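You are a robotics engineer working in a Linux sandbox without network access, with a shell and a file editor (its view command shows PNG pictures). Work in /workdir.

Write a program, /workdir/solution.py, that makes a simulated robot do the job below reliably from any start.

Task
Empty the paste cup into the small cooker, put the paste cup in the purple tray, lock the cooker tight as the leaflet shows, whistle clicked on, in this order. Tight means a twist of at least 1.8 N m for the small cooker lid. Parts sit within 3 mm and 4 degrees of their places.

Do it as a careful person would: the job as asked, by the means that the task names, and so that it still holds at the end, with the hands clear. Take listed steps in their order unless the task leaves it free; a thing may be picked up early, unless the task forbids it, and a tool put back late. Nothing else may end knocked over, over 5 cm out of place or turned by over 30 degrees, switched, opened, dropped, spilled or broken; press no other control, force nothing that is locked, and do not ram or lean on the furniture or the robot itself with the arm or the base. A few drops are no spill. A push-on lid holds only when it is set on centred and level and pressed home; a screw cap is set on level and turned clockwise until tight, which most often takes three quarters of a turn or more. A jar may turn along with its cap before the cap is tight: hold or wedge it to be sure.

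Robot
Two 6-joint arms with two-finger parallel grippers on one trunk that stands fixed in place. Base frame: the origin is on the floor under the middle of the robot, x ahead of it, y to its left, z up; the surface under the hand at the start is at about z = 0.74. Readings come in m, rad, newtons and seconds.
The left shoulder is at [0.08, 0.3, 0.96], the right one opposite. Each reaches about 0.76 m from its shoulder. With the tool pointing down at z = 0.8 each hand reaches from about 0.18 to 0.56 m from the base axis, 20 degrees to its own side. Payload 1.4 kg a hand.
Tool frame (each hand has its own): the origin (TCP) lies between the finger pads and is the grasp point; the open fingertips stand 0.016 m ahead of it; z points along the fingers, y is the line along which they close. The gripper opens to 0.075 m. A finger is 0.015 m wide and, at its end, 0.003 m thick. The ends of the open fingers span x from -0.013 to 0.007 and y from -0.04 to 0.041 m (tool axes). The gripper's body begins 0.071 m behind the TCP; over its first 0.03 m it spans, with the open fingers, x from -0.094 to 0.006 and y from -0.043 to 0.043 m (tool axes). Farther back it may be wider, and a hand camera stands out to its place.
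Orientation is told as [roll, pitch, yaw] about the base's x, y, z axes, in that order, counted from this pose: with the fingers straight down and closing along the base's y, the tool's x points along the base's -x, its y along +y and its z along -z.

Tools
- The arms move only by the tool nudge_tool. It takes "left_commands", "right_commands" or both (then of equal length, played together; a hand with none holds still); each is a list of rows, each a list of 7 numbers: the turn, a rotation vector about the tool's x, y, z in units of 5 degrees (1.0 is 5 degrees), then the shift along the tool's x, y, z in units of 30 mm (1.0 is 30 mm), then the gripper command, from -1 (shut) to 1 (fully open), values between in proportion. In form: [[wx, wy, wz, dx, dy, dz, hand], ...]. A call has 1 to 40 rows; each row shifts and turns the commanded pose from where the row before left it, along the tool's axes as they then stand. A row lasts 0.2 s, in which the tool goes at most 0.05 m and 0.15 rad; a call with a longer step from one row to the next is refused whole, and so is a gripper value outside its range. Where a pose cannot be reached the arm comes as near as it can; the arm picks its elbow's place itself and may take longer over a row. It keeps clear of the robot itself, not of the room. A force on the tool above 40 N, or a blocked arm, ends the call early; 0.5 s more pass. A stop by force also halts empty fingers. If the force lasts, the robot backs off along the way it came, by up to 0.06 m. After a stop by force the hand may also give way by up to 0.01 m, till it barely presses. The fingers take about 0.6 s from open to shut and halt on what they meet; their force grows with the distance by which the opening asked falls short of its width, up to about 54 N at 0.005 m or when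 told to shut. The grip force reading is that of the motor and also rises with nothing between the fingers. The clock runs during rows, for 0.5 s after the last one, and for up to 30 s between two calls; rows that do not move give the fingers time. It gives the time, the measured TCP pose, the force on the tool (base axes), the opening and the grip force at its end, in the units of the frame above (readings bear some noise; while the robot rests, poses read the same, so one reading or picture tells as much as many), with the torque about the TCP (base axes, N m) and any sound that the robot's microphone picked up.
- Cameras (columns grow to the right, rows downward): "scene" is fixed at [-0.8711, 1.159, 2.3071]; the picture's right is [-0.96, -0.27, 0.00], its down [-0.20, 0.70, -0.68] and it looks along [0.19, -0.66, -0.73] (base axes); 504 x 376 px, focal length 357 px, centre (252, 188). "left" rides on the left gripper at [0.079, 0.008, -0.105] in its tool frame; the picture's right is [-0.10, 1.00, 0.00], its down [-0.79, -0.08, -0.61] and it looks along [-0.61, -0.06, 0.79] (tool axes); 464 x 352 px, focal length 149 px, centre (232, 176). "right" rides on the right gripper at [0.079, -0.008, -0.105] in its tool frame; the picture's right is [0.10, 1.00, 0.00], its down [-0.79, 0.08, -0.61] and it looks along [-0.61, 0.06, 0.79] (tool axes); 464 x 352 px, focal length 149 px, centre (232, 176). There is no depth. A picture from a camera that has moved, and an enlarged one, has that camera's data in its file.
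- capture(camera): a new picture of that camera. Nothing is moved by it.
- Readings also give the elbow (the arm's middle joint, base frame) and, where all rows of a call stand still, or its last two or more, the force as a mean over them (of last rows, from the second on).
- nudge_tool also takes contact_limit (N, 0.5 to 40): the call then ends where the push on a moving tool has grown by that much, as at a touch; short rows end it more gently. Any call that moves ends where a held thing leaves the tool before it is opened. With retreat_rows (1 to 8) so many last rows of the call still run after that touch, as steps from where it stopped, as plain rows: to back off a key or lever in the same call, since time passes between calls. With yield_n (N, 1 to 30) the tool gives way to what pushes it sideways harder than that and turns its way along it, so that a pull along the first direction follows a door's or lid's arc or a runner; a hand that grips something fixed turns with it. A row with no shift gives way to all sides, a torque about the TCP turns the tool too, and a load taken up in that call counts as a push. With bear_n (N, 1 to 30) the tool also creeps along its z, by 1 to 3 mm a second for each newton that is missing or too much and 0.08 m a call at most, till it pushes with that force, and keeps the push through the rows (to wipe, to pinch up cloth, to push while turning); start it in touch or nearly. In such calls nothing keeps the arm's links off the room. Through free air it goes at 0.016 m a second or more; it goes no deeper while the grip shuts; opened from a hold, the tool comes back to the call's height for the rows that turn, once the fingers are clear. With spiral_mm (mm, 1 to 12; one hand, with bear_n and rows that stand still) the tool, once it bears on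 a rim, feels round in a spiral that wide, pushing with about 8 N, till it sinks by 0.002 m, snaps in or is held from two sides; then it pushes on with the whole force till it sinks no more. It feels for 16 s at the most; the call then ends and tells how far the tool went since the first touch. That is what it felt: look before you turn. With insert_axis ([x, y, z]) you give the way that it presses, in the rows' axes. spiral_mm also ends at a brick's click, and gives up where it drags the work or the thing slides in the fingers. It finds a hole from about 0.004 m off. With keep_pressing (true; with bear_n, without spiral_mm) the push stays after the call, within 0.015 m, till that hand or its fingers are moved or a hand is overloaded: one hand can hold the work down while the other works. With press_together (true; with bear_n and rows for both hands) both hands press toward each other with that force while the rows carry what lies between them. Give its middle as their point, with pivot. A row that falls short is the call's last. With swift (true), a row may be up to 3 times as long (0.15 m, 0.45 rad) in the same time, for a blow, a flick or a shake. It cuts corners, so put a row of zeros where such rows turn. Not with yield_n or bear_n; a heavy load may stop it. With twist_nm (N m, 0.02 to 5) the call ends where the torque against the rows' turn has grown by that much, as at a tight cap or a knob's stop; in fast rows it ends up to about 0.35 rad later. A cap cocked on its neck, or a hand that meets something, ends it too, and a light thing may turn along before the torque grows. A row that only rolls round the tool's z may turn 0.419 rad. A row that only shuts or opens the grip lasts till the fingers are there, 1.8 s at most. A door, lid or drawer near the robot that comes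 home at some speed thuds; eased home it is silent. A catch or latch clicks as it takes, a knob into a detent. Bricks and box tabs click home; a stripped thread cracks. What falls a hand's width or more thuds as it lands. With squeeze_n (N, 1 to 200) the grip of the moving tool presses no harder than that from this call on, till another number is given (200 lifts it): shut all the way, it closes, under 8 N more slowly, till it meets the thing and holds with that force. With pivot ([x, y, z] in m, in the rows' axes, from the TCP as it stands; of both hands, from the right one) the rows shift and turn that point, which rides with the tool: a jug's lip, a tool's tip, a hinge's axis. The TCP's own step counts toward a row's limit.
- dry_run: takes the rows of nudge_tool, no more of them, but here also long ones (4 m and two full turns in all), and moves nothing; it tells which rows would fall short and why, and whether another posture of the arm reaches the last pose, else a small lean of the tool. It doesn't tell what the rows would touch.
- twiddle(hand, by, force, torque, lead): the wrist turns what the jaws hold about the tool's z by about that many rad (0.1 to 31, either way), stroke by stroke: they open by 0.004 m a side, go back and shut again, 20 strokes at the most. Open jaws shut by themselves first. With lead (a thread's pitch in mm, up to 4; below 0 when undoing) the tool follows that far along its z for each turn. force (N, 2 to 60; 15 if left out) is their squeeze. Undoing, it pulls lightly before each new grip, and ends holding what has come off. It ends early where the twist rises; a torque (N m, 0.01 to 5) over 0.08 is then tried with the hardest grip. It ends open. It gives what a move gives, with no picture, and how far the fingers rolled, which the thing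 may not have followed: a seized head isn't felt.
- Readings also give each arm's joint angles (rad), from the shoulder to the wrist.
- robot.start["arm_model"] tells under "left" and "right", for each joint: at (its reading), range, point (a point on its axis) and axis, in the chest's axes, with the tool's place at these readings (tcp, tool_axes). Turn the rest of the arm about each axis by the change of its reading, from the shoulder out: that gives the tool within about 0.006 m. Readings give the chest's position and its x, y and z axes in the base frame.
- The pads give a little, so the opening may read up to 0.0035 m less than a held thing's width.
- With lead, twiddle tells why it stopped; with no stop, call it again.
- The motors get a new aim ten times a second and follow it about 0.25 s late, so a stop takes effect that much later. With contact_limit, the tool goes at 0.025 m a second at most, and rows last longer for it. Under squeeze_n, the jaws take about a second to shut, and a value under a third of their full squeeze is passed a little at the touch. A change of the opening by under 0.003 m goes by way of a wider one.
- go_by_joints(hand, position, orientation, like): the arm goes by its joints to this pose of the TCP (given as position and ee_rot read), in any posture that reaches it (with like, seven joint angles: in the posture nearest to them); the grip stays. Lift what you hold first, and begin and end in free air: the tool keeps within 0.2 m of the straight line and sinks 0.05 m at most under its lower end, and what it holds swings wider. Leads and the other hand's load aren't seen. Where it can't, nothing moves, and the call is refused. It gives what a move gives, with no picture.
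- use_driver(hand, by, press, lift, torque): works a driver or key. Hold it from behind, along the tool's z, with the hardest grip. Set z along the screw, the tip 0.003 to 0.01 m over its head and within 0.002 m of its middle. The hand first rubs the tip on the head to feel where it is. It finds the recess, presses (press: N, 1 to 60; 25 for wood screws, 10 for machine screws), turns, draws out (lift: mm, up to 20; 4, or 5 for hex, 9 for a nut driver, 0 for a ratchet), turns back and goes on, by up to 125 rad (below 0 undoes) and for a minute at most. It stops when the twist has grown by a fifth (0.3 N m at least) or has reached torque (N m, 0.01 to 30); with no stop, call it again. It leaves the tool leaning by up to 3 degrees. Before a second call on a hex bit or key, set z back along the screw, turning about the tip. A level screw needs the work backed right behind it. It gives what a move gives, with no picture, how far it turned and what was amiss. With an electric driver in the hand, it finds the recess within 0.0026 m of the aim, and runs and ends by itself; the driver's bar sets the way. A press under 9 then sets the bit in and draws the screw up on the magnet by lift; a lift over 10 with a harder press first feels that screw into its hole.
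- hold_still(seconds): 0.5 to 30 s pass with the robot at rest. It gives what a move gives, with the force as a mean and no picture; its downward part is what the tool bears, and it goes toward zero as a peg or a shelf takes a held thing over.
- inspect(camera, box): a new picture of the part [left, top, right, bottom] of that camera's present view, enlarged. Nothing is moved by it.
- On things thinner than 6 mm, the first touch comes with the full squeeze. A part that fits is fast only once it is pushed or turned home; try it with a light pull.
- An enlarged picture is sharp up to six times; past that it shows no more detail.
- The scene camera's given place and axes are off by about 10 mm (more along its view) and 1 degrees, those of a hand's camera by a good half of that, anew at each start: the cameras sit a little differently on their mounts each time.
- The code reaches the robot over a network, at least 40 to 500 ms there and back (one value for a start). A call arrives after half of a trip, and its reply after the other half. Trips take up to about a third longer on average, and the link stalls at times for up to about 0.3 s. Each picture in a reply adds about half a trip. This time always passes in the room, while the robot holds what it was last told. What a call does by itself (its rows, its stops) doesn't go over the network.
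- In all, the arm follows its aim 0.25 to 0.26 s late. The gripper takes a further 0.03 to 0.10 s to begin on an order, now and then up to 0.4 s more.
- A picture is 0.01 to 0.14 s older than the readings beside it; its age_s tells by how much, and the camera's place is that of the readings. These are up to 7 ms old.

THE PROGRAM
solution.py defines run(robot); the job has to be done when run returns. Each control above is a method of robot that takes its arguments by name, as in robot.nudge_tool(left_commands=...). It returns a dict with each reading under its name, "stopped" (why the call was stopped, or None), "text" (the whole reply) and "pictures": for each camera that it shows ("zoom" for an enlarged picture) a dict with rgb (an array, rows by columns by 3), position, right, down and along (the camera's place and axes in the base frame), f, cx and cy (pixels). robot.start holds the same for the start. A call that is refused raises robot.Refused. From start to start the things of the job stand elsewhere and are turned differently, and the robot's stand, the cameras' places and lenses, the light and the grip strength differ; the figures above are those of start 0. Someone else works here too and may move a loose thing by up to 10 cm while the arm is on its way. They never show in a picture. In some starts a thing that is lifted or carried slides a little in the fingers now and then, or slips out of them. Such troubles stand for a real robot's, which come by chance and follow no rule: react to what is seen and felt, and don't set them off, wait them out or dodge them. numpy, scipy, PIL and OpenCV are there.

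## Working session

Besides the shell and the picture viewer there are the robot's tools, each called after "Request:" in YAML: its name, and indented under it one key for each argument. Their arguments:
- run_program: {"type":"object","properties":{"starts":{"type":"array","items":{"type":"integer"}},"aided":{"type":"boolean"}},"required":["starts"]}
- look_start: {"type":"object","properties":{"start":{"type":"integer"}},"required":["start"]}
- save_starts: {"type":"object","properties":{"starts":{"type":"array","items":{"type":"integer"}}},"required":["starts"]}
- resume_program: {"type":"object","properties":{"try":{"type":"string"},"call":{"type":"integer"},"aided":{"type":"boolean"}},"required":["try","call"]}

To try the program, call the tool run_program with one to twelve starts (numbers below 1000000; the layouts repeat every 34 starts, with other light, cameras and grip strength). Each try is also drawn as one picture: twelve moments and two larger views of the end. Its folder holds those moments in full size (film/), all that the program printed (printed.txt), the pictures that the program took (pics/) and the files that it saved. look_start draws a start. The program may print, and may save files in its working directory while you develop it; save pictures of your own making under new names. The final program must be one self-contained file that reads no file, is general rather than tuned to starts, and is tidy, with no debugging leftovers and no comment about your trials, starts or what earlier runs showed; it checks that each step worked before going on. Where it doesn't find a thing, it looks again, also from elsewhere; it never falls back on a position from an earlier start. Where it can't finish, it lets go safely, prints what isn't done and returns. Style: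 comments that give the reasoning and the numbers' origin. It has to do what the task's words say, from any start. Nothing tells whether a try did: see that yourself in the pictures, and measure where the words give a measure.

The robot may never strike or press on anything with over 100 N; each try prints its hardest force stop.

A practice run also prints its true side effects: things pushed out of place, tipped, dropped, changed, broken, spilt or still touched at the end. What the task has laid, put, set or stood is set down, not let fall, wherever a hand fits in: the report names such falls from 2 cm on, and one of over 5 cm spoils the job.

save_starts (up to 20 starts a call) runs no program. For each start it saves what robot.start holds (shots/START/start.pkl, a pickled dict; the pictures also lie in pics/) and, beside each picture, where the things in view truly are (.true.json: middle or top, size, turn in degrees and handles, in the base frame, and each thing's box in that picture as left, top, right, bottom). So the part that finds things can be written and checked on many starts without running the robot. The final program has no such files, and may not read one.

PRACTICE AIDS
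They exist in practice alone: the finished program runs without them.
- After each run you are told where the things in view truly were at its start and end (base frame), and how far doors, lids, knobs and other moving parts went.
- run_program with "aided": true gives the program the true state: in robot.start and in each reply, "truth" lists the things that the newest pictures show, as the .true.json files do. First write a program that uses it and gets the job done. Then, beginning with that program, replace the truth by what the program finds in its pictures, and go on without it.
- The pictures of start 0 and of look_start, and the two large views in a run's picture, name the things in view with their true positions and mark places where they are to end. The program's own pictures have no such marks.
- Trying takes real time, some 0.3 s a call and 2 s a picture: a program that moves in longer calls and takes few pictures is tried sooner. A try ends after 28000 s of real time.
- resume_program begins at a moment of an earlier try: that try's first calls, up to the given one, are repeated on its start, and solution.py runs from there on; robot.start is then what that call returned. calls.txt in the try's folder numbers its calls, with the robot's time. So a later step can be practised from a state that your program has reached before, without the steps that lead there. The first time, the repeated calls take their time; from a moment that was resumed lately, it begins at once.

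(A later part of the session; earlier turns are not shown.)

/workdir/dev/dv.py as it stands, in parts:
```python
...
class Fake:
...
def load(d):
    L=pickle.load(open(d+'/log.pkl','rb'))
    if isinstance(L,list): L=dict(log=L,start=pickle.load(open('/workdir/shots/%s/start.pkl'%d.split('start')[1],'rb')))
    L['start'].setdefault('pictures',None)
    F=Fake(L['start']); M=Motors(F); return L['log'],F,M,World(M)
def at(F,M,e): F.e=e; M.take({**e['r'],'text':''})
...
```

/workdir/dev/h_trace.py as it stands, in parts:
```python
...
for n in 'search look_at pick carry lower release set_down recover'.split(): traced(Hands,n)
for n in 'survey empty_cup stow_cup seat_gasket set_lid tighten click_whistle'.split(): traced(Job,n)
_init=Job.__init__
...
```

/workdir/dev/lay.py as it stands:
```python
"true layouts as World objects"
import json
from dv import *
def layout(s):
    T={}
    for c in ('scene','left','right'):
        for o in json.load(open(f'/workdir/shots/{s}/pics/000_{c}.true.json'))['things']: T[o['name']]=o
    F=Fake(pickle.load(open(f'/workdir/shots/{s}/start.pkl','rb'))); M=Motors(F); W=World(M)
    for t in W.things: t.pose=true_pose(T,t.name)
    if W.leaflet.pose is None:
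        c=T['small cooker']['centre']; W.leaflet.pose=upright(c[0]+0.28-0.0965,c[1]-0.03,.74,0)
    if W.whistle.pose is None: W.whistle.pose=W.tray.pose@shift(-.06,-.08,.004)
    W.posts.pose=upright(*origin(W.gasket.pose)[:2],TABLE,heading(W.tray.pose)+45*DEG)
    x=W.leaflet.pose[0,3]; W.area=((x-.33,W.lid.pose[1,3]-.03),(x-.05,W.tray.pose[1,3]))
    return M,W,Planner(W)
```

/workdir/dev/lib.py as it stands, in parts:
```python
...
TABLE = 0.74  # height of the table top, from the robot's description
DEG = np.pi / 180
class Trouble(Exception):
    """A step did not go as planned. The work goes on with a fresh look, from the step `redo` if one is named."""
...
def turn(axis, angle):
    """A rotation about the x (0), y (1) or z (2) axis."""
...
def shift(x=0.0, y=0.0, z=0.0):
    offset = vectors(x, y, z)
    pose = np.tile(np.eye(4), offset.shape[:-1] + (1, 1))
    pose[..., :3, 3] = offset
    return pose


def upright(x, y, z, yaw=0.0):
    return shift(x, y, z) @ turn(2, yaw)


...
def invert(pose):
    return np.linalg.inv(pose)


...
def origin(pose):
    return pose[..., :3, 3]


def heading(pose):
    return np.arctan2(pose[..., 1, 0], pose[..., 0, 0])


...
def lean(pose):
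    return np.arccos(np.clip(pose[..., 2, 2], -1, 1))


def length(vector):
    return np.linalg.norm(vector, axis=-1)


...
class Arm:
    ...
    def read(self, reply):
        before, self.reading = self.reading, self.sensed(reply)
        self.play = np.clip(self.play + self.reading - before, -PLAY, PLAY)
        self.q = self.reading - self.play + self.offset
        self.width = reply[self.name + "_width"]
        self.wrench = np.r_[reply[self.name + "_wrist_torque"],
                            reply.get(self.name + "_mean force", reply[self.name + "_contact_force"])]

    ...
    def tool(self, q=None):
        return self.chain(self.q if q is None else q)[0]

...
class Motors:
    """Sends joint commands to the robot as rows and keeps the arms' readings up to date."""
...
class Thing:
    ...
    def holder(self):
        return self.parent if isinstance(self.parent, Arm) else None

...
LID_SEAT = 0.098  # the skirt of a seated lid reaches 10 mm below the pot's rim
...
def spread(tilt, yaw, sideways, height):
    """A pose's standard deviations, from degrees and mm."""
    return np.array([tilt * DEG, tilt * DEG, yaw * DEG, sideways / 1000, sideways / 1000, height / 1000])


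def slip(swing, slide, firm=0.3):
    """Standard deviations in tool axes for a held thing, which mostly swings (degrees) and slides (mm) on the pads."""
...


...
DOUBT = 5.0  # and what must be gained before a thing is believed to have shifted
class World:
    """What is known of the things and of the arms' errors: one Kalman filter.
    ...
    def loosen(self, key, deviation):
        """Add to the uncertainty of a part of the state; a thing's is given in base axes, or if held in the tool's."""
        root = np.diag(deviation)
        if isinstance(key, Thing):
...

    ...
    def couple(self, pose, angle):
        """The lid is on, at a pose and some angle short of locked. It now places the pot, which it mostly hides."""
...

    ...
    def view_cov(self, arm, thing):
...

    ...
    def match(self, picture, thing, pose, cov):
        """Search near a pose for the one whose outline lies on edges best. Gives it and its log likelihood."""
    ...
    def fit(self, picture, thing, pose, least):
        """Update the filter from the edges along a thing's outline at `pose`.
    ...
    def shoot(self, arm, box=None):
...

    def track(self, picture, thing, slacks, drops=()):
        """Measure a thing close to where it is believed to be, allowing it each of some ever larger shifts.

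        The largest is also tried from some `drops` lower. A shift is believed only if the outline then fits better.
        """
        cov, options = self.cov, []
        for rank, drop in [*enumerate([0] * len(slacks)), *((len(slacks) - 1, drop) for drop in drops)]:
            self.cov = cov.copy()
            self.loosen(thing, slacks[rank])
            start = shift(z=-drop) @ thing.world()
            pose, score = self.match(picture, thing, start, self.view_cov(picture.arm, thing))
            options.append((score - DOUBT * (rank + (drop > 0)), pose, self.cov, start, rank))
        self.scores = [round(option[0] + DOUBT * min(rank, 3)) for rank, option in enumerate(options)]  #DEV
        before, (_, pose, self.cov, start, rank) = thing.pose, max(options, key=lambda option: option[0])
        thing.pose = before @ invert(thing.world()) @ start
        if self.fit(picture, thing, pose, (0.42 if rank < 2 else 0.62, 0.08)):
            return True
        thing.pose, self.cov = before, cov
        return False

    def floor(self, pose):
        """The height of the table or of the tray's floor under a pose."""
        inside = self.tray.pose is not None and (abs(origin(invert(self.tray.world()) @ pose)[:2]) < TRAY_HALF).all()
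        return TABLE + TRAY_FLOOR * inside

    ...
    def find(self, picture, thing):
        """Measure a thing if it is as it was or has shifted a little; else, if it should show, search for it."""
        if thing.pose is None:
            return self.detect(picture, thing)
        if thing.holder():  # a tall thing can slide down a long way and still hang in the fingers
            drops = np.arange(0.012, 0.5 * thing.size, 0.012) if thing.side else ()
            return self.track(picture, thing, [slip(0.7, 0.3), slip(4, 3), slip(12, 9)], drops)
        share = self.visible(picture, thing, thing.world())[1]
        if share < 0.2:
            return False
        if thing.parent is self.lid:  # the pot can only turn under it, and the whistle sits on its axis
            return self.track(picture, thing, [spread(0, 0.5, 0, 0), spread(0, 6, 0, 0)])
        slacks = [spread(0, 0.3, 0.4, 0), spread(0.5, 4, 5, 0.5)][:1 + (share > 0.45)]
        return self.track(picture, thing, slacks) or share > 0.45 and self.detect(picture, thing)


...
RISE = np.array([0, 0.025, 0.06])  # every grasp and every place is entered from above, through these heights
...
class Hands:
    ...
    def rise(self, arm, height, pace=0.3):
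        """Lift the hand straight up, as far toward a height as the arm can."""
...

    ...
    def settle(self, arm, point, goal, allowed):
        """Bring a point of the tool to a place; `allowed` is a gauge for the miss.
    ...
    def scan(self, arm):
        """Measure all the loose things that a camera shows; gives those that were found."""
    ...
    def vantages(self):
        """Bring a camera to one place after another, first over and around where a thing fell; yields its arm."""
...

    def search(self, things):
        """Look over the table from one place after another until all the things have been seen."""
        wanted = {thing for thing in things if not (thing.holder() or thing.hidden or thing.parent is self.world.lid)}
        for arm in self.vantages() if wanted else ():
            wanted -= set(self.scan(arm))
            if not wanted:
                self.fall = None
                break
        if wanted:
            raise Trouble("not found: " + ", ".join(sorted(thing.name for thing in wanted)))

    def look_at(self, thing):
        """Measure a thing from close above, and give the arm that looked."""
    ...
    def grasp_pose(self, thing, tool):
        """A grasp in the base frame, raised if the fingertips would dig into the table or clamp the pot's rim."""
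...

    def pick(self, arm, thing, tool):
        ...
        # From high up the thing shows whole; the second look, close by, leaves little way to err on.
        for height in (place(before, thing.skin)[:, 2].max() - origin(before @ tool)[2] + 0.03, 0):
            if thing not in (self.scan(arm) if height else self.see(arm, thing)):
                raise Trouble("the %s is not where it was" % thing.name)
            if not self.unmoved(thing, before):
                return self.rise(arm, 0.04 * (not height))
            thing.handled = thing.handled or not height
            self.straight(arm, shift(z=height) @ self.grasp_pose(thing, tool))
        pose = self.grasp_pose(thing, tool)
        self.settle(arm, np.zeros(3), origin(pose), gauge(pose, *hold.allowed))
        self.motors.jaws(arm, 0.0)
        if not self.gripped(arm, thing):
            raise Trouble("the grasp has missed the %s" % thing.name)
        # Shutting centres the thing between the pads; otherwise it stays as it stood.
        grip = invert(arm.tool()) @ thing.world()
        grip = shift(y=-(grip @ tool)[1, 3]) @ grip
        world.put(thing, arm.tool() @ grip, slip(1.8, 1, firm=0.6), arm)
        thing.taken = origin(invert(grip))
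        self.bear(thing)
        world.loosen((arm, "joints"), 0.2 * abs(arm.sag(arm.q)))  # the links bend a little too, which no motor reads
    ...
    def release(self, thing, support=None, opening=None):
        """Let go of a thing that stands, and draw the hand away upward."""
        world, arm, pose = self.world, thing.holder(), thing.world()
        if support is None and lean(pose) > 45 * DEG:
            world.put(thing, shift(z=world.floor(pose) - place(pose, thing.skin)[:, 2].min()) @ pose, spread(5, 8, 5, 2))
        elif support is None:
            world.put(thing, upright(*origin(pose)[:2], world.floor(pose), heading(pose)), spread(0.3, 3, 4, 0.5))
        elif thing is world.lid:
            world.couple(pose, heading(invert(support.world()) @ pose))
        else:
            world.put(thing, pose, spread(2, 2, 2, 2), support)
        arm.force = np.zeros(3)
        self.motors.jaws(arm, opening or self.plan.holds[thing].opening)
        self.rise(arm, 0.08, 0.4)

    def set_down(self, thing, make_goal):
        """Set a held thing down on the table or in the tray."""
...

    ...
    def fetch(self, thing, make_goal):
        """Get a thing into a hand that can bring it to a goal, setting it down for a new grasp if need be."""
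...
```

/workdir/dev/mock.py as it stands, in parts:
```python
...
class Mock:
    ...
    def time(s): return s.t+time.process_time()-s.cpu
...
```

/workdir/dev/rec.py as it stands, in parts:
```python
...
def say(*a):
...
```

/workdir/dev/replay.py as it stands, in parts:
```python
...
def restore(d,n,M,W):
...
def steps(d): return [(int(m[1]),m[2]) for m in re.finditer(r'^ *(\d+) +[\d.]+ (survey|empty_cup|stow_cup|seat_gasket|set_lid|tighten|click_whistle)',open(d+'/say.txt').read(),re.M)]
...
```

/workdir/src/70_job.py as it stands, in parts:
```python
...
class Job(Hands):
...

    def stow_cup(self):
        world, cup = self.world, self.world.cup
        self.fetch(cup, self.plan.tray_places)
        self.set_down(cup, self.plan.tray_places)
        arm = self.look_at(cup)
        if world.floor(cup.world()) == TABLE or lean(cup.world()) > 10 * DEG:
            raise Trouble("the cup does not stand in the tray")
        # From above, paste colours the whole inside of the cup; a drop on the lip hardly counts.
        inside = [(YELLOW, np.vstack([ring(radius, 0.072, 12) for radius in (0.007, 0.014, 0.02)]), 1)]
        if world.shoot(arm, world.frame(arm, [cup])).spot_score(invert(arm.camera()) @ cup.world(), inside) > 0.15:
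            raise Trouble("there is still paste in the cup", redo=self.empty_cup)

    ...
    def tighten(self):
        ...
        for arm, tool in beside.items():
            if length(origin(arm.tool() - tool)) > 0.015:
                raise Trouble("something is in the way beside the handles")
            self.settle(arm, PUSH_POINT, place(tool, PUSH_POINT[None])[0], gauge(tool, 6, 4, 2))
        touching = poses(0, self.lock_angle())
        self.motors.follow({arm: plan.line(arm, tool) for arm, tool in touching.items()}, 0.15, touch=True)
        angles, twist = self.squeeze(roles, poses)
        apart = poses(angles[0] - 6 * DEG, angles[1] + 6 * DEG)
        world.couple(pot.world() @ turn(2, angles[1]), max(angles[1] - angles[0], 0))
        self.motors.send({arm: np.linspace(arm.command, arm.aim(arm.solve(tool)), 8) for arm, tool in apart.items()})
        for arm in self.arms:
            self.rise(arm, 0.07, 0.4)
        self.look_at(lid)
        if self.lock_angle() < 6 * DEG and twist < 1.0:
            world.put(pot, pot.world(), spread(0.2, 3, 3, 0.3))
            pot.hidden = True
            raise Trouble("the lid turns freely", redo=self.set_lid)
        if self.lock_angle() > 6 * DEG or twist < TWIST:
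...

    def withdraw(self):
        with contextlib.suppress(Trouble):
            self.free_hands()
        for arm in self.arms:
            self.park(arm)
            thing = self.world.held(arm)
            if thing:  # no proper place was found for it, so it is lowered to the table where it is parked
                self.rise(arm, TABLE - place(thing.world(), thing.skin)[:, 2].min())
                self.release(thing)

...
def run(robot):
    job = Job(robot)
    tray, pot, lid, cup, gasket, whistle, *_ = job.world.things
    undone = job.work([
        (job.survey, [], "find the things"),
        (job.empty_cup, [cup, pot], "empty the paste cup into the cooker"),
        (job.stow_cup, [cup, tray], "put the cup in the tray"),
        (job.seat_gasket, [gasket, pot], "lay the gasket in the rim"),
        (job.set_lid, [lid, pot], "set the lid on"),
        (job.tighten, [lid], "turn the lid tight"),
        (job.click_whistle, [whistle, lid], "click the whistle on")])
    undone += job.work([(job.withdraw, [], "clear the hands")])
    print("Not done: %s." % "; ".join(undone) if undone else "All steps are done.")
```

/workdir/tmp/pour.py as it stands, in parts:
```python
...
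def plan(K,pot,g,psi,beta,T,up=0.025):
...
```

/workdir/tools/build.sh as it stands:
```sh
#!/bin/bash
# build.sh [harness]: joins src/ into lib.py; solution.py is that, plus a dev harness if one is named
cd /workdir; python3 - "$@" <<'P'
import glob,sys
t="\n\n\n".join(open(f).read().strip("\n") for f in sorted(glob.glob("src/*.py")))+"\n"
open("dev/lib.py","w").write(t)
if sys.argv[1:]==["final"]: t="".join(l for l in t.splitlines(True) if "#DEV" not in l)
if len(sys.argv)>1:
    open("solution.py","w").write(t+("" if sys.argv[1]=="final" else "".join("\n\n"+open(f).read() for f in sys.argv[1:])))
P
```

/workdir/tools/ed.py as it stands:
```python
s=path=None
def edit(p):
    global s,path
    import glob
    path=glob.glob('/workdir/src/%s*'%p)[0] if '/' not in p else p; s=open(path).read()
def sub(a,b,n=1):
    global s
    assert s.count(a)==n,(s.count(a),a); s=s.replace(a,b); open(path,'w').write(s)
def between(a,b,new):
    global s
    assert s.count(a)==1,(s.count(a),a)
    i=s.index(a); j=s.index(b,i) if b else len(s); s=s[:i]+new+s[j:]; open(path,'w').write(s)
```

View /workdir/tmp/m.png

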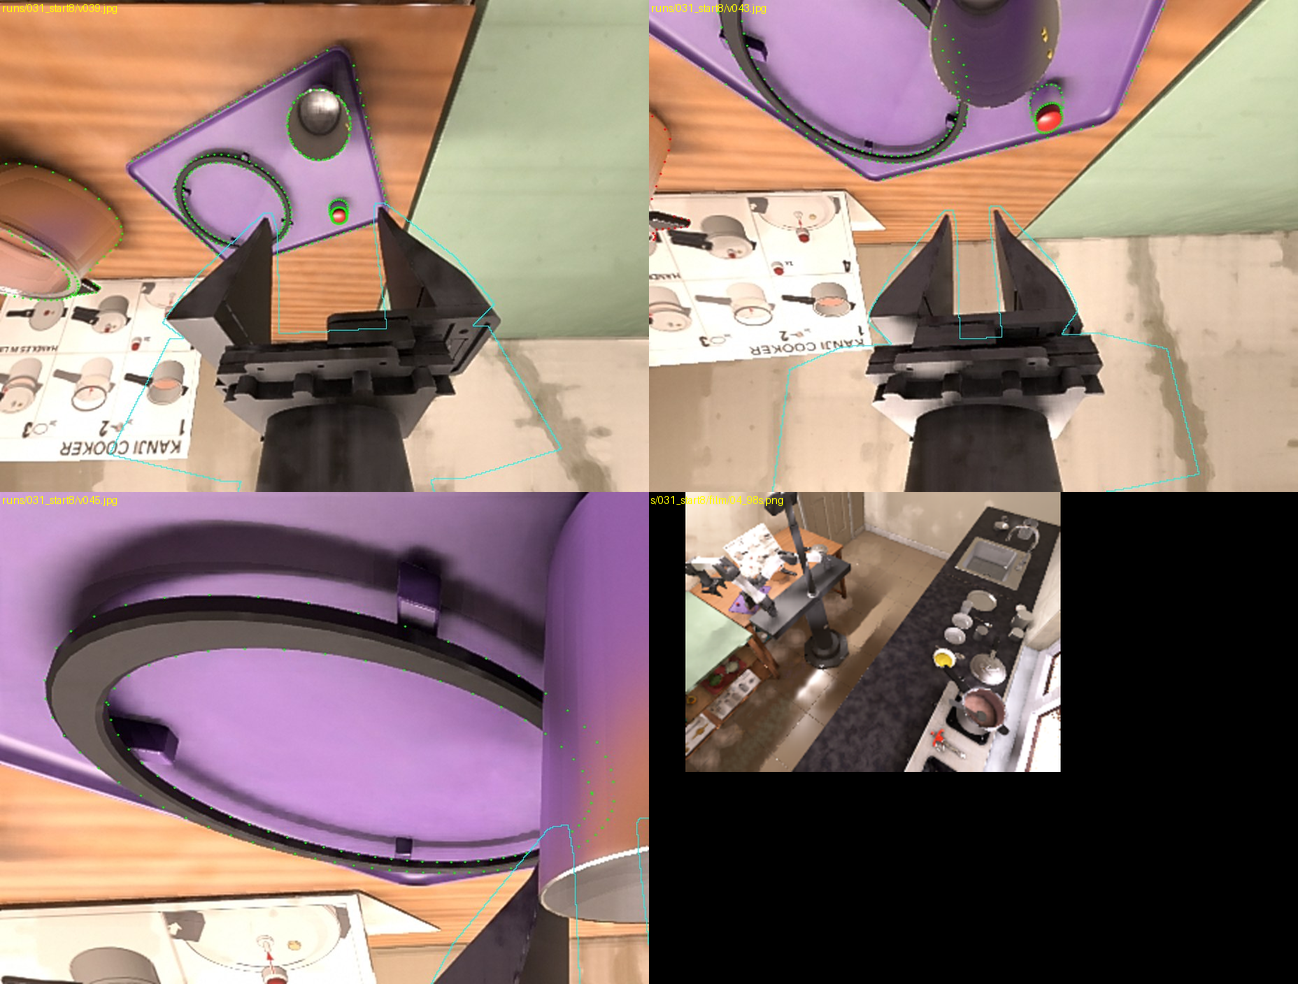

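```bash
cd /workdir; cat > dev/t_moved.py <<'P'
import pickle, numpy as np, glob, re, sys
N={'lid':'small cooker lid','cup':'paste cup','gasket':'gasket','whistle':'red-topped whistle'}
for d in sorted(sum((glob.glob('/workdir/runs/'+p) for p in sys.argv[1:]),[])):
    try: S=[l for l in open(d+'/say.txt').read().splitlines() if l[:3].strip().isdigit() and len(l.split())>2]; L=pickle.load(open(d+'/log.pkl','rb'))
    except Exception: continue
    held={}; cur=None; on=None
    for l in S:
        w=l.split(); n=int(w[0])
        if w[2]=='pick': cur=N[w[4]]
        if w[2]=='jaws' and w[4]=='0': on=cur
        if on: held.setdefault(on,set()).add(n)
        if w[2]=='release' or w[2]=='LOST': on=None
    last={o['name']:(0,o) for o in L['start'].get('truth',[])}
    for e in L['log']:
        for k in e.get('fresh',[]):
            o=e['truth'][k]
            if k in last and 'centre' in o:
                n,p=last[k]; m=np.array(o['centre'])-p['centre']
                if np.hypot(*m[:2])>.015 and abs(m[2])<.004 and o['foot_top_z'][0]<.756 and not any(n<=s<=e['n'] for s in held.get(k,())):
                    ctx=[l.split()[2:5] for l in S if int(l[:3])<e['n'] and l.split()[2] in('pick','carry','survey','empty_cup','tighten','look_at','recover')]
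                    print(d[-12:],k,n,e['n'],np.round(m*1e3),o['yaw']-p['yaw'],ctx[-1:])
            last[k]=e['n'],o
P
python3 dev/t_moved.py '02*' '03*'; for d in runs/03[018]_*; do grep -B8 "jaws . 0 " $d/say.txt | grep "straight" | tail -n 20 | sed 's/.*miss(\(.*\)) rot.*/\1/'; done | awk -F, '{printf "%.0f\n", sqrt($1*$1+$2*$2+$3*$3)}' | sort -n | uniq -c | tr '\n' ';'
```

```text
/029_start22 small cooker 278 285 [42. 13. -1.] -18.0 [['carry', 'lid']]
/029_start22 small cooker 286 292 [ 17. -13.   0.] 9.0 [['carry', 'lid']]
s/030_start6 small cooker lid 84 86 [ 19. -45.   0.] -5.0 [['pick', 'right', 'lid']]
s/030_start9 gasket 62 64 [-56.   2.   0.] 0.0 [['pick', 'right', 'gasket']]
s/031_start7 red-topped whistle 123 125 [23. 59.  0.] 8.0 [['pick', 'left', 'whistle']]
s/031_start8 paste cup 41 43 [ 47. -42.   0.] -1.0 [['pick', 'left', 'gasket']]
s/031_start8 paste cup 45 53 [-27. -10.   0.] 1.0 [['pick', 'left', 'gasket']]
      4 0;     47 1;     72 2;     47 3;     22 4;     18 5;      5 6;      4 7;      3 8;      4 9;      1 14;      2 15;      1 18;
```

```bash
cd /workdir; for d in runs/03[018]_*; do grep -B8 "jaws . 0 " $d/say.txt | grep "straight" | awk -v d=$(basename $d) '{s=$0; sub(/.*miss\(/,"",s); sub(/\) rot.*/,"",s); split(s,a,","); if (sqrt(a[1]^2+a[2]^2+a[3]^2)>7.5) print d,$0}'; done | cut -c1-130
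```

```text
030_start1 172 431.2   straight l to(0.537,0.383,0.805) miss(3.5,5.9,6.1) rot(-0.5,-1.3,-1.2)
030_start3 164 379.7   straight l to(0.559,0.310,0.805) miss(-10.8,9.3,-5.1) rot(-1.2,0.4,0.2)
030_start3 166 382.2   straight l to(0.559,0.311,0.764) miss(-3.9,6.4,-0.6) rot(-0.6,-0.2,-0.0)
030_start9 174 393.8   straight r to(0.613,0.008,0.801) miss(-3.8,6.6,3.8) rot(-0.7,-0.6,0.1)
031_start8  46 133.1   straight l to(0.437,0.273,0.770) miss(14.4,0.4,10.2) rot(-0.1,-3.5,0.1)
038_start10  68 159.8   straight r to(0.571,-0.414,0.819) miss(-4.1,0.2,-7.6) rot(-0.5,0.6,0.4)
038_start11  71 166.9   straight r to(0.406,-0.362,0.820) miss(5.1,-2.2,5.6) rot(1.0,0.4,-0.4)
038_start16 183 441.6   straight l to(0.559,0.250,0.805) miss(6.5,-1.3,6.3) rot(0.6,-1.0,-0.7)
038_start16 232 577.3   straight l to(0.586,0.033,0.804) miss(-8.5,-2.4,-11.5) rot(0.6,1.4,-0.3)
038_start16 234 580.0   straight l to(0.586,0.033,0.761) miss(-0.0,-1.5,8.3) rot(0.1,-0.7,0.2)
038_start16 259 658.5   straight r to(0.526,0.105,0.808) miss(-5.3,-5.6,-11.5) rot(0.9,1.3,-0.6)
```

```bash
cd /workdir; PYTHONPATH=tools python3 - <<'P'
from ed import *
edit('40')
between('    def track(','    def floor(','''    def track(self, picture, thing, slacks, elsewhere=()):
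        """Measure a thing close to where it is believed to be, allowing it each of some ever larger shifts.

        The largest is also tried from some poses `elsewhere`. A shift is believed only if the outline then fits better.
        """
        cov, here, options = self.cov, thing.world(), []
        for rank, start in enumerate([here] * len(slacks) + list(elsewhere)):
            self.cov, rank = cov.copy(), min(rank, len(slacks))
            self.loosen(thing, slacks[min(rank, len(slacks) - 1)])
            pose, score = self.match(picture, thing, start, self.view_cov(picture.arm, thing))
            options.append((score - DOUBT * rank, pose, self.cov, start, rank))
        self.scores = [round(option[0] + DOUBT * option[4]) for option in options]  #DEV
        before, (_, pose, self.cov, start, rank) = thing.pose, max(options, key=lambda option: option[0])
        thing.pose = before @ invert(here) @ start
        if self.fit(picture, thing, pose, (0.42 if rank < 2 else 0.62, 0.08)):
            return True
        thing.pose, self.cov = before, cov
        return False

''')
sub('''            drops = np.arange(0.012, 0.5 * thing.size, 0.012) if thing.side else ()
            return self.track(picture, thing, [slip(0.7, 0.3), slip(4, 3), slip(12, 9)], drops)''',
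'''            lower = shift(z=-np.arange(0.012, 0.5 * thing.size, 0.012)) @ thing.world() if thing.side else ()
            return self.track(picture, thing, [slip(0.7, 0.3), slip(4, 3), slip(12, 9)], lower)''')
sub('''            return self.track(picture, thing, [spread(0, 0.5, 0, 0), spread(0, 6, 0, 0)])''',
'''            turned = self.lid.world() @ upright(0, 0, -LID_SEAT, np.arange(-40, 11, 10) * DEG) if thing.turns else ()
            return self.track(picture, thing, [spread(0, 0.5, 0, 0), spread(0, 6, 0, 0)], turned)''')
edit('60')
sub('''    def search(self, things):
        """Look over the table from one place after another until all the things have been seen."""
        wanted = {thing for thing in things if not (thing.holder() or thing.hidden or thing.parent is self.world.lid)}
        for arm in self.vantages() if wanted else ():
            wanted -= set(self.scan(arm))
            if not wanted:
                self.fall = None
                break
        if wanted:
            raise Trouble("not found: " + ", ".join(sorted(thing.name for thing in wanted)))
''','''    def search(self, needed):
        """Look over the table from one place after another until the needed things have been seen.

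        The others may have been moved as well, so up to four looks are spent on them too.
        """
        unseen = {thing for thing in self.world.things if thing.edges and not thing.hidden and thing.parent is None}
        for looks, arm in enumerate(self.vantages(), 1):
            unseen -= set(self.scan(arm))
            if not unseen or looks >= 4 and unseen.isdisjoint(needed):
                break
        if not unseen.isdisjoint(needed):
            raise Trouble("not found: " + ", ".join(thing.name for thing in needed if thing in unseen))
        self.fall = None
''')
sub('''        pose = self.grasp_pose(thing, tool)
        self.settle(''','''        pose = self.grasp_pose(thing, tool)
        if length(origin(arm.tool() - pose)) > 0.012:  # friction alone leaves it up to 9 mm off
            raise Trouble("something is in the way of the hand")
        self.settle(''')
edit('70')
sub('''        world.couple(pot.world() @ turn(2, angles[1]), max(angles[1] - angles[0], 0))
''','''        if twist > 1.0:  # else the hands may have pushed nothing but air
            world.couple(pot.world() @ turn(2, angles[1]), max(angles[1] - angles[0], 0))
''')
sub('''    def stow_cup(self):
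        world, cup = self.world, self.world.cup
        self.fetch(cup, self.plan.tray_places)
        self.set_down(cup, self.plan.tray_places)
        arm = self.look_at(cup)
        if world.floor(cup.world()) == TABLE or lean(cup.world()) > 10 * DEG:
            raise Trouble("the cup does not stand in the tray")
''','''    def cup_in_tray(self):
        cup = self.world.cup
        return not cup.holder() and self.world.floor(cup.world()) > TABLE and lean(cup.world()) < 10 * DEG

    def stow_cup(self):
        world, cup = self.world, self.world.cup
        if not self.cup_in_tray():
            self.fetch(cup, self.plan.tray_places)
            self.set_down(cup, self.plan.tray_places)
        arm = self.look_at(cup)
        if not self.cup_in_tray():
            raise Trouble("the cup does not stand in the tray")
''')
sub('''    def withdraw(self):''','''    def check_cup(self):
        """The hands, and others, have worked beside the cup since it was put away."""
        self.look_at(self.world.cup)
        if not self.cup_in_tray():
            self.stow_cup()

    def withdraw(self):''')
sub('''        (job.click_whistle, [whistle, lid], "click the whistle on")])''','''        (job.click_whistle, [whistle, lid], "click the whistle on"),
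        (job.check_cup, [cup, tray], "see that the cup still stands in the tray")])''')
P
grep -n "gasket.parent\|, pot)" src/70_job.py | head -20; cat dev/replay.py | cut -c1-200
```

```text
100:        seen = any(gasket in self.see(eye, gasket, pot) for eye in (watcher, arm))
107:        self.see(watcher, lid, pot)
114:            if lid in self.see(watcher, lid, pot) and self.seated(lid, pot, LID_SEAT, 0.005, tilt):
145:            self.release(lid, pot)
146:        self.see(watcher, lid, pot)
"replay.py rundir from to [things] [-v n,n]: the vision again on logged pictures; from must be a step start"
import sys,re; sys.path[:0]=['/workdir/dev']
from dv import *
def restore(d,n,M,W):
    S=pickle.load(open(d+'/state%03d.pkl'%n,'rb')); W.cov,W.area=S['cov'],S['area']; by={x.name:x for x in (*W.things,*M.arms)}
    for a,x in zip(M.arms,S['arms']): a.__dict__.update(x)
    T=S['things']
    if len(T)==7: T=T[:6]+[(None,None,False,0,[])]+T[6:]; W.cov=np.insert(np.insert(W.cov,[36]*6,0,0),[36]*6,0,1)
    for t,(t.pose,p,t.hidden,t.weight,t.spots,*more) in zip(W.things,T): t.parent=by.get(p); t.handled,t.full=more or (False,False)
SKIP=None
def steps(d): return [(int(m[1]),m[2]) for m in re.finditer(r'^ *(\d+) +[\d.]+ (survey|empty_cup|stow_cup|seat_gasket|set_lid|tighten|click_whistle)',open(d+'/say.txt').read(),re.M)]
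def replay(d,a,b,names=None,show=(),hook=None,quiet=False):
    L=pickle.load(open(d+'/log.pkl','rb')); pics={e['n']:e for e in L['log']}
    L['start']['pictures']=None; F=Fake(L['start']); M=Motors(F); W=World(M); P=Planner(W); a and restore(d,a,M,W); by={t.name:t for t in W.things}; ims=[]; out=[]
    moves=dict(L.get('moves',[])); text=open(d+'/say.txt').read().splitlines(); picking=None; pushed=False
    if not a:
        for e in L['log'][:2]: at(F,M,e); W.calibrate(M.arms[e['h']=='right'])
        W.leaflet.pose=true_pose(L['log'][-1]['truth'],'leaflet')
    for l in text:
        m=re.match(r' *(\d+) +[\d.]+ +(.*)',l)
        if not m: continue
        n,w=int(m[1]),m[2].split()
        if n<a or n>b or not w: continue
        for k in sorted(moves):
            if k<=n:
                r=moves.pop(k)
                if k>a: M.take({**r,'text':''})
        if w[0]=='pick': picking=by[w[2]]
        if w[0]=='LOST': t=by[w[1]]; t.pose=t.parent=None
        if w[0]=='lower' and w[1]=='lid': W.gasket.hidden=True
        if w[0]=='jaws' and w[2]=='0' and picking:
            arm=M.arms[w[1]=='r']; t=picking; t.handled=True; picking=None; tools=P.holds[t].tools.reshape(-1,4,4); here=invert(t.world())@arm.tool()
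            tool=tools[np.argmin(length(difference(here,tools)*[1,1,1,5,5,5]))]
            if 'moves' in L: grip=invert(here); grip=shift(y=-(grip@tool)[1,3])@grip
            else: grip=invert(invert(t.world())@shift(z=.002*(t is W.gasket))@t.world()@tool)
            W.put(t,arm.tool()@grip,slip(1.8,1,.6),arm)
        if w[0]=='push': pushed=True
        if w[0]=='look_at' and pushed: pushed=False; W.loosen(W.pot,spread(0,3,3,0)); W.put(W.lid,W.pot.world()@upright(0,0,LID_SEAT,0),spread(.5,3,1,1),W.pot)
        if w[0]=='release':
            t=by[w[1]]; sup=by.get(w[2]) if len(w)>2 else None
            if sup is None: W.put(t,upright(*origin(t.world())[:2],W.floor(t.world()),heading(t.world())),spread(.3,3,4,.5))
            else: W.put(t,t.world(),spread(2,2,2,2),sup)
        if w[0] in('+','MISS') and n>a and n in pics:
            e=pics[n]; t=by[w[2]]; arm=M.arms[e['h']=='right']
            if 'pic' not in e:
                for x in pics.values(): x.pop('pic',None)
                at(F,M,e); e['pic']=W.shoot(arm)
            if SKIP and SKIP(W,e,t): continue
            W.note=None; W.scores=''; t0=time.time(); ok=W.find(e['pic'],t); T=true_pose(e['truth'],t.name) if NAMES[t.name] in e['fresh'] else None
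            if hook: hook(W,e,t,ok)
            if n in show: ims=[x for x in ims if x[0]!=n]+[(n,overlay(W,e['pic'],e['cam']['rgb'],[x for x in W.things[1:6] if not x.hidden]))]
            if names and t.name not in names: continue
            o=''
            if t.pose is not None and T is not None:
                sup=W.lid if t is W.whistle else W.pot; S=true_pose(e['truth'],sup.name); er=(origin(t.world())-origin(T))*1e3
                low=place(t.world(),t.skin)[:,2].min(); er[2]=(low-T[2,3])*1e3
                o='err(%.1f,%.1f,%.1f) l%.1f/%s'%(*er,lean(t.world())/DEG,e['truth'][NAMES[t.name]].get('tilt'))+(' y%.1f'%(wrap(2*(heading(t.world())-heading(T)))/DEG/2) if t.turns else '')
                if t is not sup and length(origin(T-S)[:2])<.03: o+=' REL(%.1f,%.1f)'%tuple(er[:2]-origin(sup.world()-S)[:2]*1e3)
            out.append('%d %s %s %s%s s%.1f %s %s'%(n,'+' if ok else 'MISS',e['h'][0],t.name,'*' if t.holder() else '',0 if t.pose is None else W.visible(e['pic'],t,t.world())[1],o,'' if W.note is Non
            if not quiet: print(out[-1],flush=True)
    if ims: mont([x[1] for x in ims],'/workdir/tmp/m.png',2,.8)
    return out
if __name__=='__main__':
    A=sys.argv[1:]; show=()
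    if '-v' in A: i=A.index('-v'); show=[int(x) for x in A[i+1].split(',')]; A=A[:i]
    d='/workdir/runs/'+A[0]; a=int(A[1]) if A[1].isdigit() else [n for n,s in steps(d) if s==A[1]][0]
    replay(d,a,int(A[2]) if A[2][0]!='+' else a+int(A[2]),A[3].split(',') if len(A)>3 else None,show)
```

```bash
cd /workdir; PYTHONPATH=tools python3 - <<'P'
from ed import *
edit('60')
sub('''        unseen = {thing for thing in self.world.things if thing.edges and not thing.hidden and thing.parent is None}
''','''        unseen = {thing for thing in self.world.things
                  if thing.edges and not (thing.holder() or thing.hidden or thing.parent is self.world.lid)}
''')
edit('70')
sub('''        if not self.cup_in_tray():
            self.fetch(cup, self.plan.tray_places)
            self.set_down(cup, self.plan.tray_places)
''','''        self.fetch(cup, self.plan.tray_places)
        self.set_down(cup, self.plan.tray_places)
''')
sub("        return not cup.holder() and self.world.floor","        return self.world.floor")
sub('''        self.look_at(self.world.cup)
        if not self.cup_in_tray():''','''        if not self.world.cup.holder():
            self.look_at(self.world.cup)
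        if self.world.cup.holder() or not self.cup_in_tray():''')
P
tools/build.sh; cat > dev/t_angle.py <<'P'
from replay import *
import glob
for d in sorted(glob.glob('/workdir/runs/038_*')):
    L=pickle.load(open(d+'/log.pkl','rb')); L['start']['pictures']=None; st=dict((s,n) for n,s in steps(d)[::-1])
    if 'click_whistle' not in st: continue
    for step,off in (('tighten',0),('tighten',25),('click_whistle',0),('click_whistle',-30)):
        n=st[step]; o=[]
        for e in [e for e in L['log'] if e['n']>=n-1 and (e['n']<=n if off or step=='tighten' else 1)]:
            F=Fake(L['start']); M=Motors(F); W=World(M); restore(d,n,M,W); W.pot.pose=W.pot.pose@turn(2,off*DEG)
            at(F,M,e); pic=W.shoot(M.arms[e['h']=='right']); W.scores=None
            if not W.find(pic,W.lid): continue
            W.scores=None; t=time.time(); ok=W.find(pic,W.pot)
            if W.scores: o.append('%d %s %.0f %s'%(e['n'],'+' if ok else 'MISS',-heading(W.pot.pose)/DEG,str(W.scores).replace(' ','')))
        print(d[-7:],step[:5],off,' | '.join(o[:4]),flush=True)
P
cd dev; OMP_NUM_THREADS=1 python3 t_angle.py 2>&1 | cut -c1-220
```

```text
start10 tight 0 116 + 29 [37,37,31,36,34,6,8,9]
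start10 tight 25 116 + 29 [6,8,32,36,35,5,8,11]
start10 click 0 142 + 3 [45,45,10,12,19,43,44,41] | 154 + 3 [42,42,8,14,20,41,41,38] | 158 + 2 [47,47,8,9,18,47,47,43] | 161 + 2 [46,47,7,10,17,47,46,43]
start10 click -30 142 + 3 [8,15,9,13,20,43,44,42]
start11 tight 0 99 + 28 [47,47,44,46,46,43,14,16]
start11 tight 25 99 + 28 [9,13,44,46,46,42,14,16]
start11 click 0 135 + 1 [42,43,3,6,14,41,42,40] | 139 + 1 [45,45,3,7,13,43,45,43] | 142 + 1 [46,45,4,7,14,44,45,43] | 145 + 1 [45,45,5,7,16,43,45,44]
start11 click -30 
start13 tight 0 169 + 27 [38,38,32,34,34,6,8,10]
start13 tight 25 169 + 27 [7,9,33,35,34,6,8,10]
start13 click 0 196 + 1 [56,54,5,8,16,9,55,51] | 232 + 1 [46,46,8,10,18,44,45,44] | 236 + 1 [46,46,5,9,17,45,46,44] | 239 + 1 [45,44,5,9,16,43,44,42]
start13 click -30 196 + 1 [6,7,5,8,11,9,54,51]
start16 tight 0 155 + 28 [42,42,36,39,34,5,7,9]
start16 tight 25 155 + 28 [7,7,36,39,34,4,7,9]
start16 click 0 180 + 2 [41,42,10,10,21,22,41,39] | 223 + 2 [39,39,9,5,35,38,39,21] | 226 MISS 2 [42,42,8,7,35,40,41,39] | 229 + 2 [49,50,5,7,0,0,49,47]
start16 click -30 180 + 2 [11,11,10,11,20,22,41,39]
start18 tight 0 90 + 28 [40,40,35,38,36,7,9,11]
start18 tight 25 90 + 28 [7,10,35,38,37,7,9,11]
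start18 click 0 116 + 2 [45,45,6,13,20,44,44,43] | 118 + 2 [43,43,16,12,12,34,43,24] | 129 + 2 [45,45,7,8,16,44,44,43] | 136 + 1 [45,45,6,10,17,44,45,43]
start18 click -30 116 + 2 [8,13,8,13,20,44,44,43]
```

```bash
cd /workdir; (OMP_NUM_THREADS=1 timeout 280 python3 dev/mock.py 25 26 27 & OMP_NUM_THREADS=1 timeout 280 python3 dev/mock.py -d 28 29 19; wait) | cut -c1-250; sed -i "s/for n in 'survey empty_cup stow_cup seat_gasket set_lid tighten click_whistle'.split()/for n in 'survey empty_cup stow_cup seat_gasket set_lid tighten click_whistle check_cup'.split()/" dev/h_trace.py; sed -i 's/^LIMIT=3/LIMIT=4/' dev/h_trace.py; tools/build.sh dev/rec.py dev/h_trace.py
```

```text
28 t369 c134 p46 moved lid t12 C31 g1.3 l2.8/26.2 w2.5  | the lid is not where it was. OK 
25 t436 c161 p57 C32 g0.9 l1.2/26.0 W123 w2.4  | OK 
29 t401 c151 p53 moved whistle t68 C32 g0.6 L73 l2.4/26.3 w2.4  | OK 
26 t353 c132 p47 C32 g1.0 l2.7/26.9 w1.9 {86: -18, 88: -6} | OK 
19 t397 c151 p52 moved gasket t68 C32 g0.4 L81 l2.1/25.9 w2.4  | OK 
27 t399 c142 p47 C31 g0.8 L72 l3.2/26.6 w2.0  | OK 
```

```bash
cd /workdir; OMP_NUM_THREADS=1 timeout 280 python3 dev/mock.py -v 26 | awk '$1>=68 && $1<=92' | cut -c1-150
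```

```text
 68 174.2   straight r to(0.425,-0.450,0.830) miss(-0.6,0.2,-1.2) rot(0.0,0.1,-0.0)
 68 174.2  carry lid 
 69 179.7   travel l (0.299,0.480,1.079) t19 miss(0.1,-0.1,0.2,0.1,0.0,-0.1)
 70 185.6   travel r (0.400,-0.099,0.922) t17 miss(-0.3,-0.0,0.2,0.1,-0.0,0.1)
 71 190.6   travel l (0.302,0.035,0.979) t44 miss(-0.0,-0.1,0.2,-0.1,-0.1,0.1)
 72 191.5  SEATED True gasket (-0.2,0.6) up -0.0 tilt 0.0 yaw 169.2
 72 191.5  lower lid goal:pot  left
 74 194.8   straight r to(0.403,-0.096,0.889) miss(0.6,0.4,1.9) rot(-0.3,-0.3,0.0)
 74 194.8   settled (0.2,0.4,0.4)
 76 196.9    adjust(0.00,0.00,0.00,0.00,-0.32,0.00) lid rel(2.6,1.6,121.0) l0.8 y36.5
 76 196.9   settled (0.1,0.1,0.1)
 78 199.0    adjust(0.00,0.00,0.00,-0.00,0.37,0.00) lid rel(2.7,0.8,121.1) l0.7 y36.5
 78 199.0   settled (0.2,-0.8,0.1)
 80 202.6   sink 24.8 lid rel(-2.6,-0.1,98.0) l2.6 y36.6 F(0.0,0.0,0.0) lead(-0.0,1.4,0.0,0.0,-0.0,-0.0) 
 83 206.0  SEATED True lid (1.8,1.5) up 0.0 tilt 0.0 yaw 36.6
 84 209.4  release lid pot
 85 211.0   jaws r 70 -> 70.0
 86 213.7   straight r to(0.400,-0.080,0.952) miss(0.2,0.2,0.7) rot(-0.0,-0.0,0.0)
 87 214.6 tighten
 88 218.7  travel r (0.300,-0.479,1.080) t19 miss(0.1,-0.1,0.0,0.1,0.1,-0.1)
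 89 224.8  travel l (0.366,0.062,0.869) t58 miss(-0.1,-0.1,-0.0,0.1,-0.0,0.1)
 90 229.2  travel r (0.305,-0.129,0.907) t57 miss(-0.1,0.0,0.2,-0.1,-0.2,-0.0)
 91 232.4  settled (0.0,0.2,0.8)
 92 233.6   adjust(0.00,0.00,0.00,0.73,-0.21,0.00)
 92 233.6  settled (-0.0,-0.2,0.0)
```

```bash
cd /workdir; PYTHONPATH=tools python3 - <<'P'
from ed import *
edit('60')
sub("self.rise(arm, 0.08, 0.4)","self.rise(arm, RISE[-1], 0.4)")
P
tools/build.sh dev/rec.py dev/h_trace.py; cp -r src old/src_i
```

```text
(no output)
```

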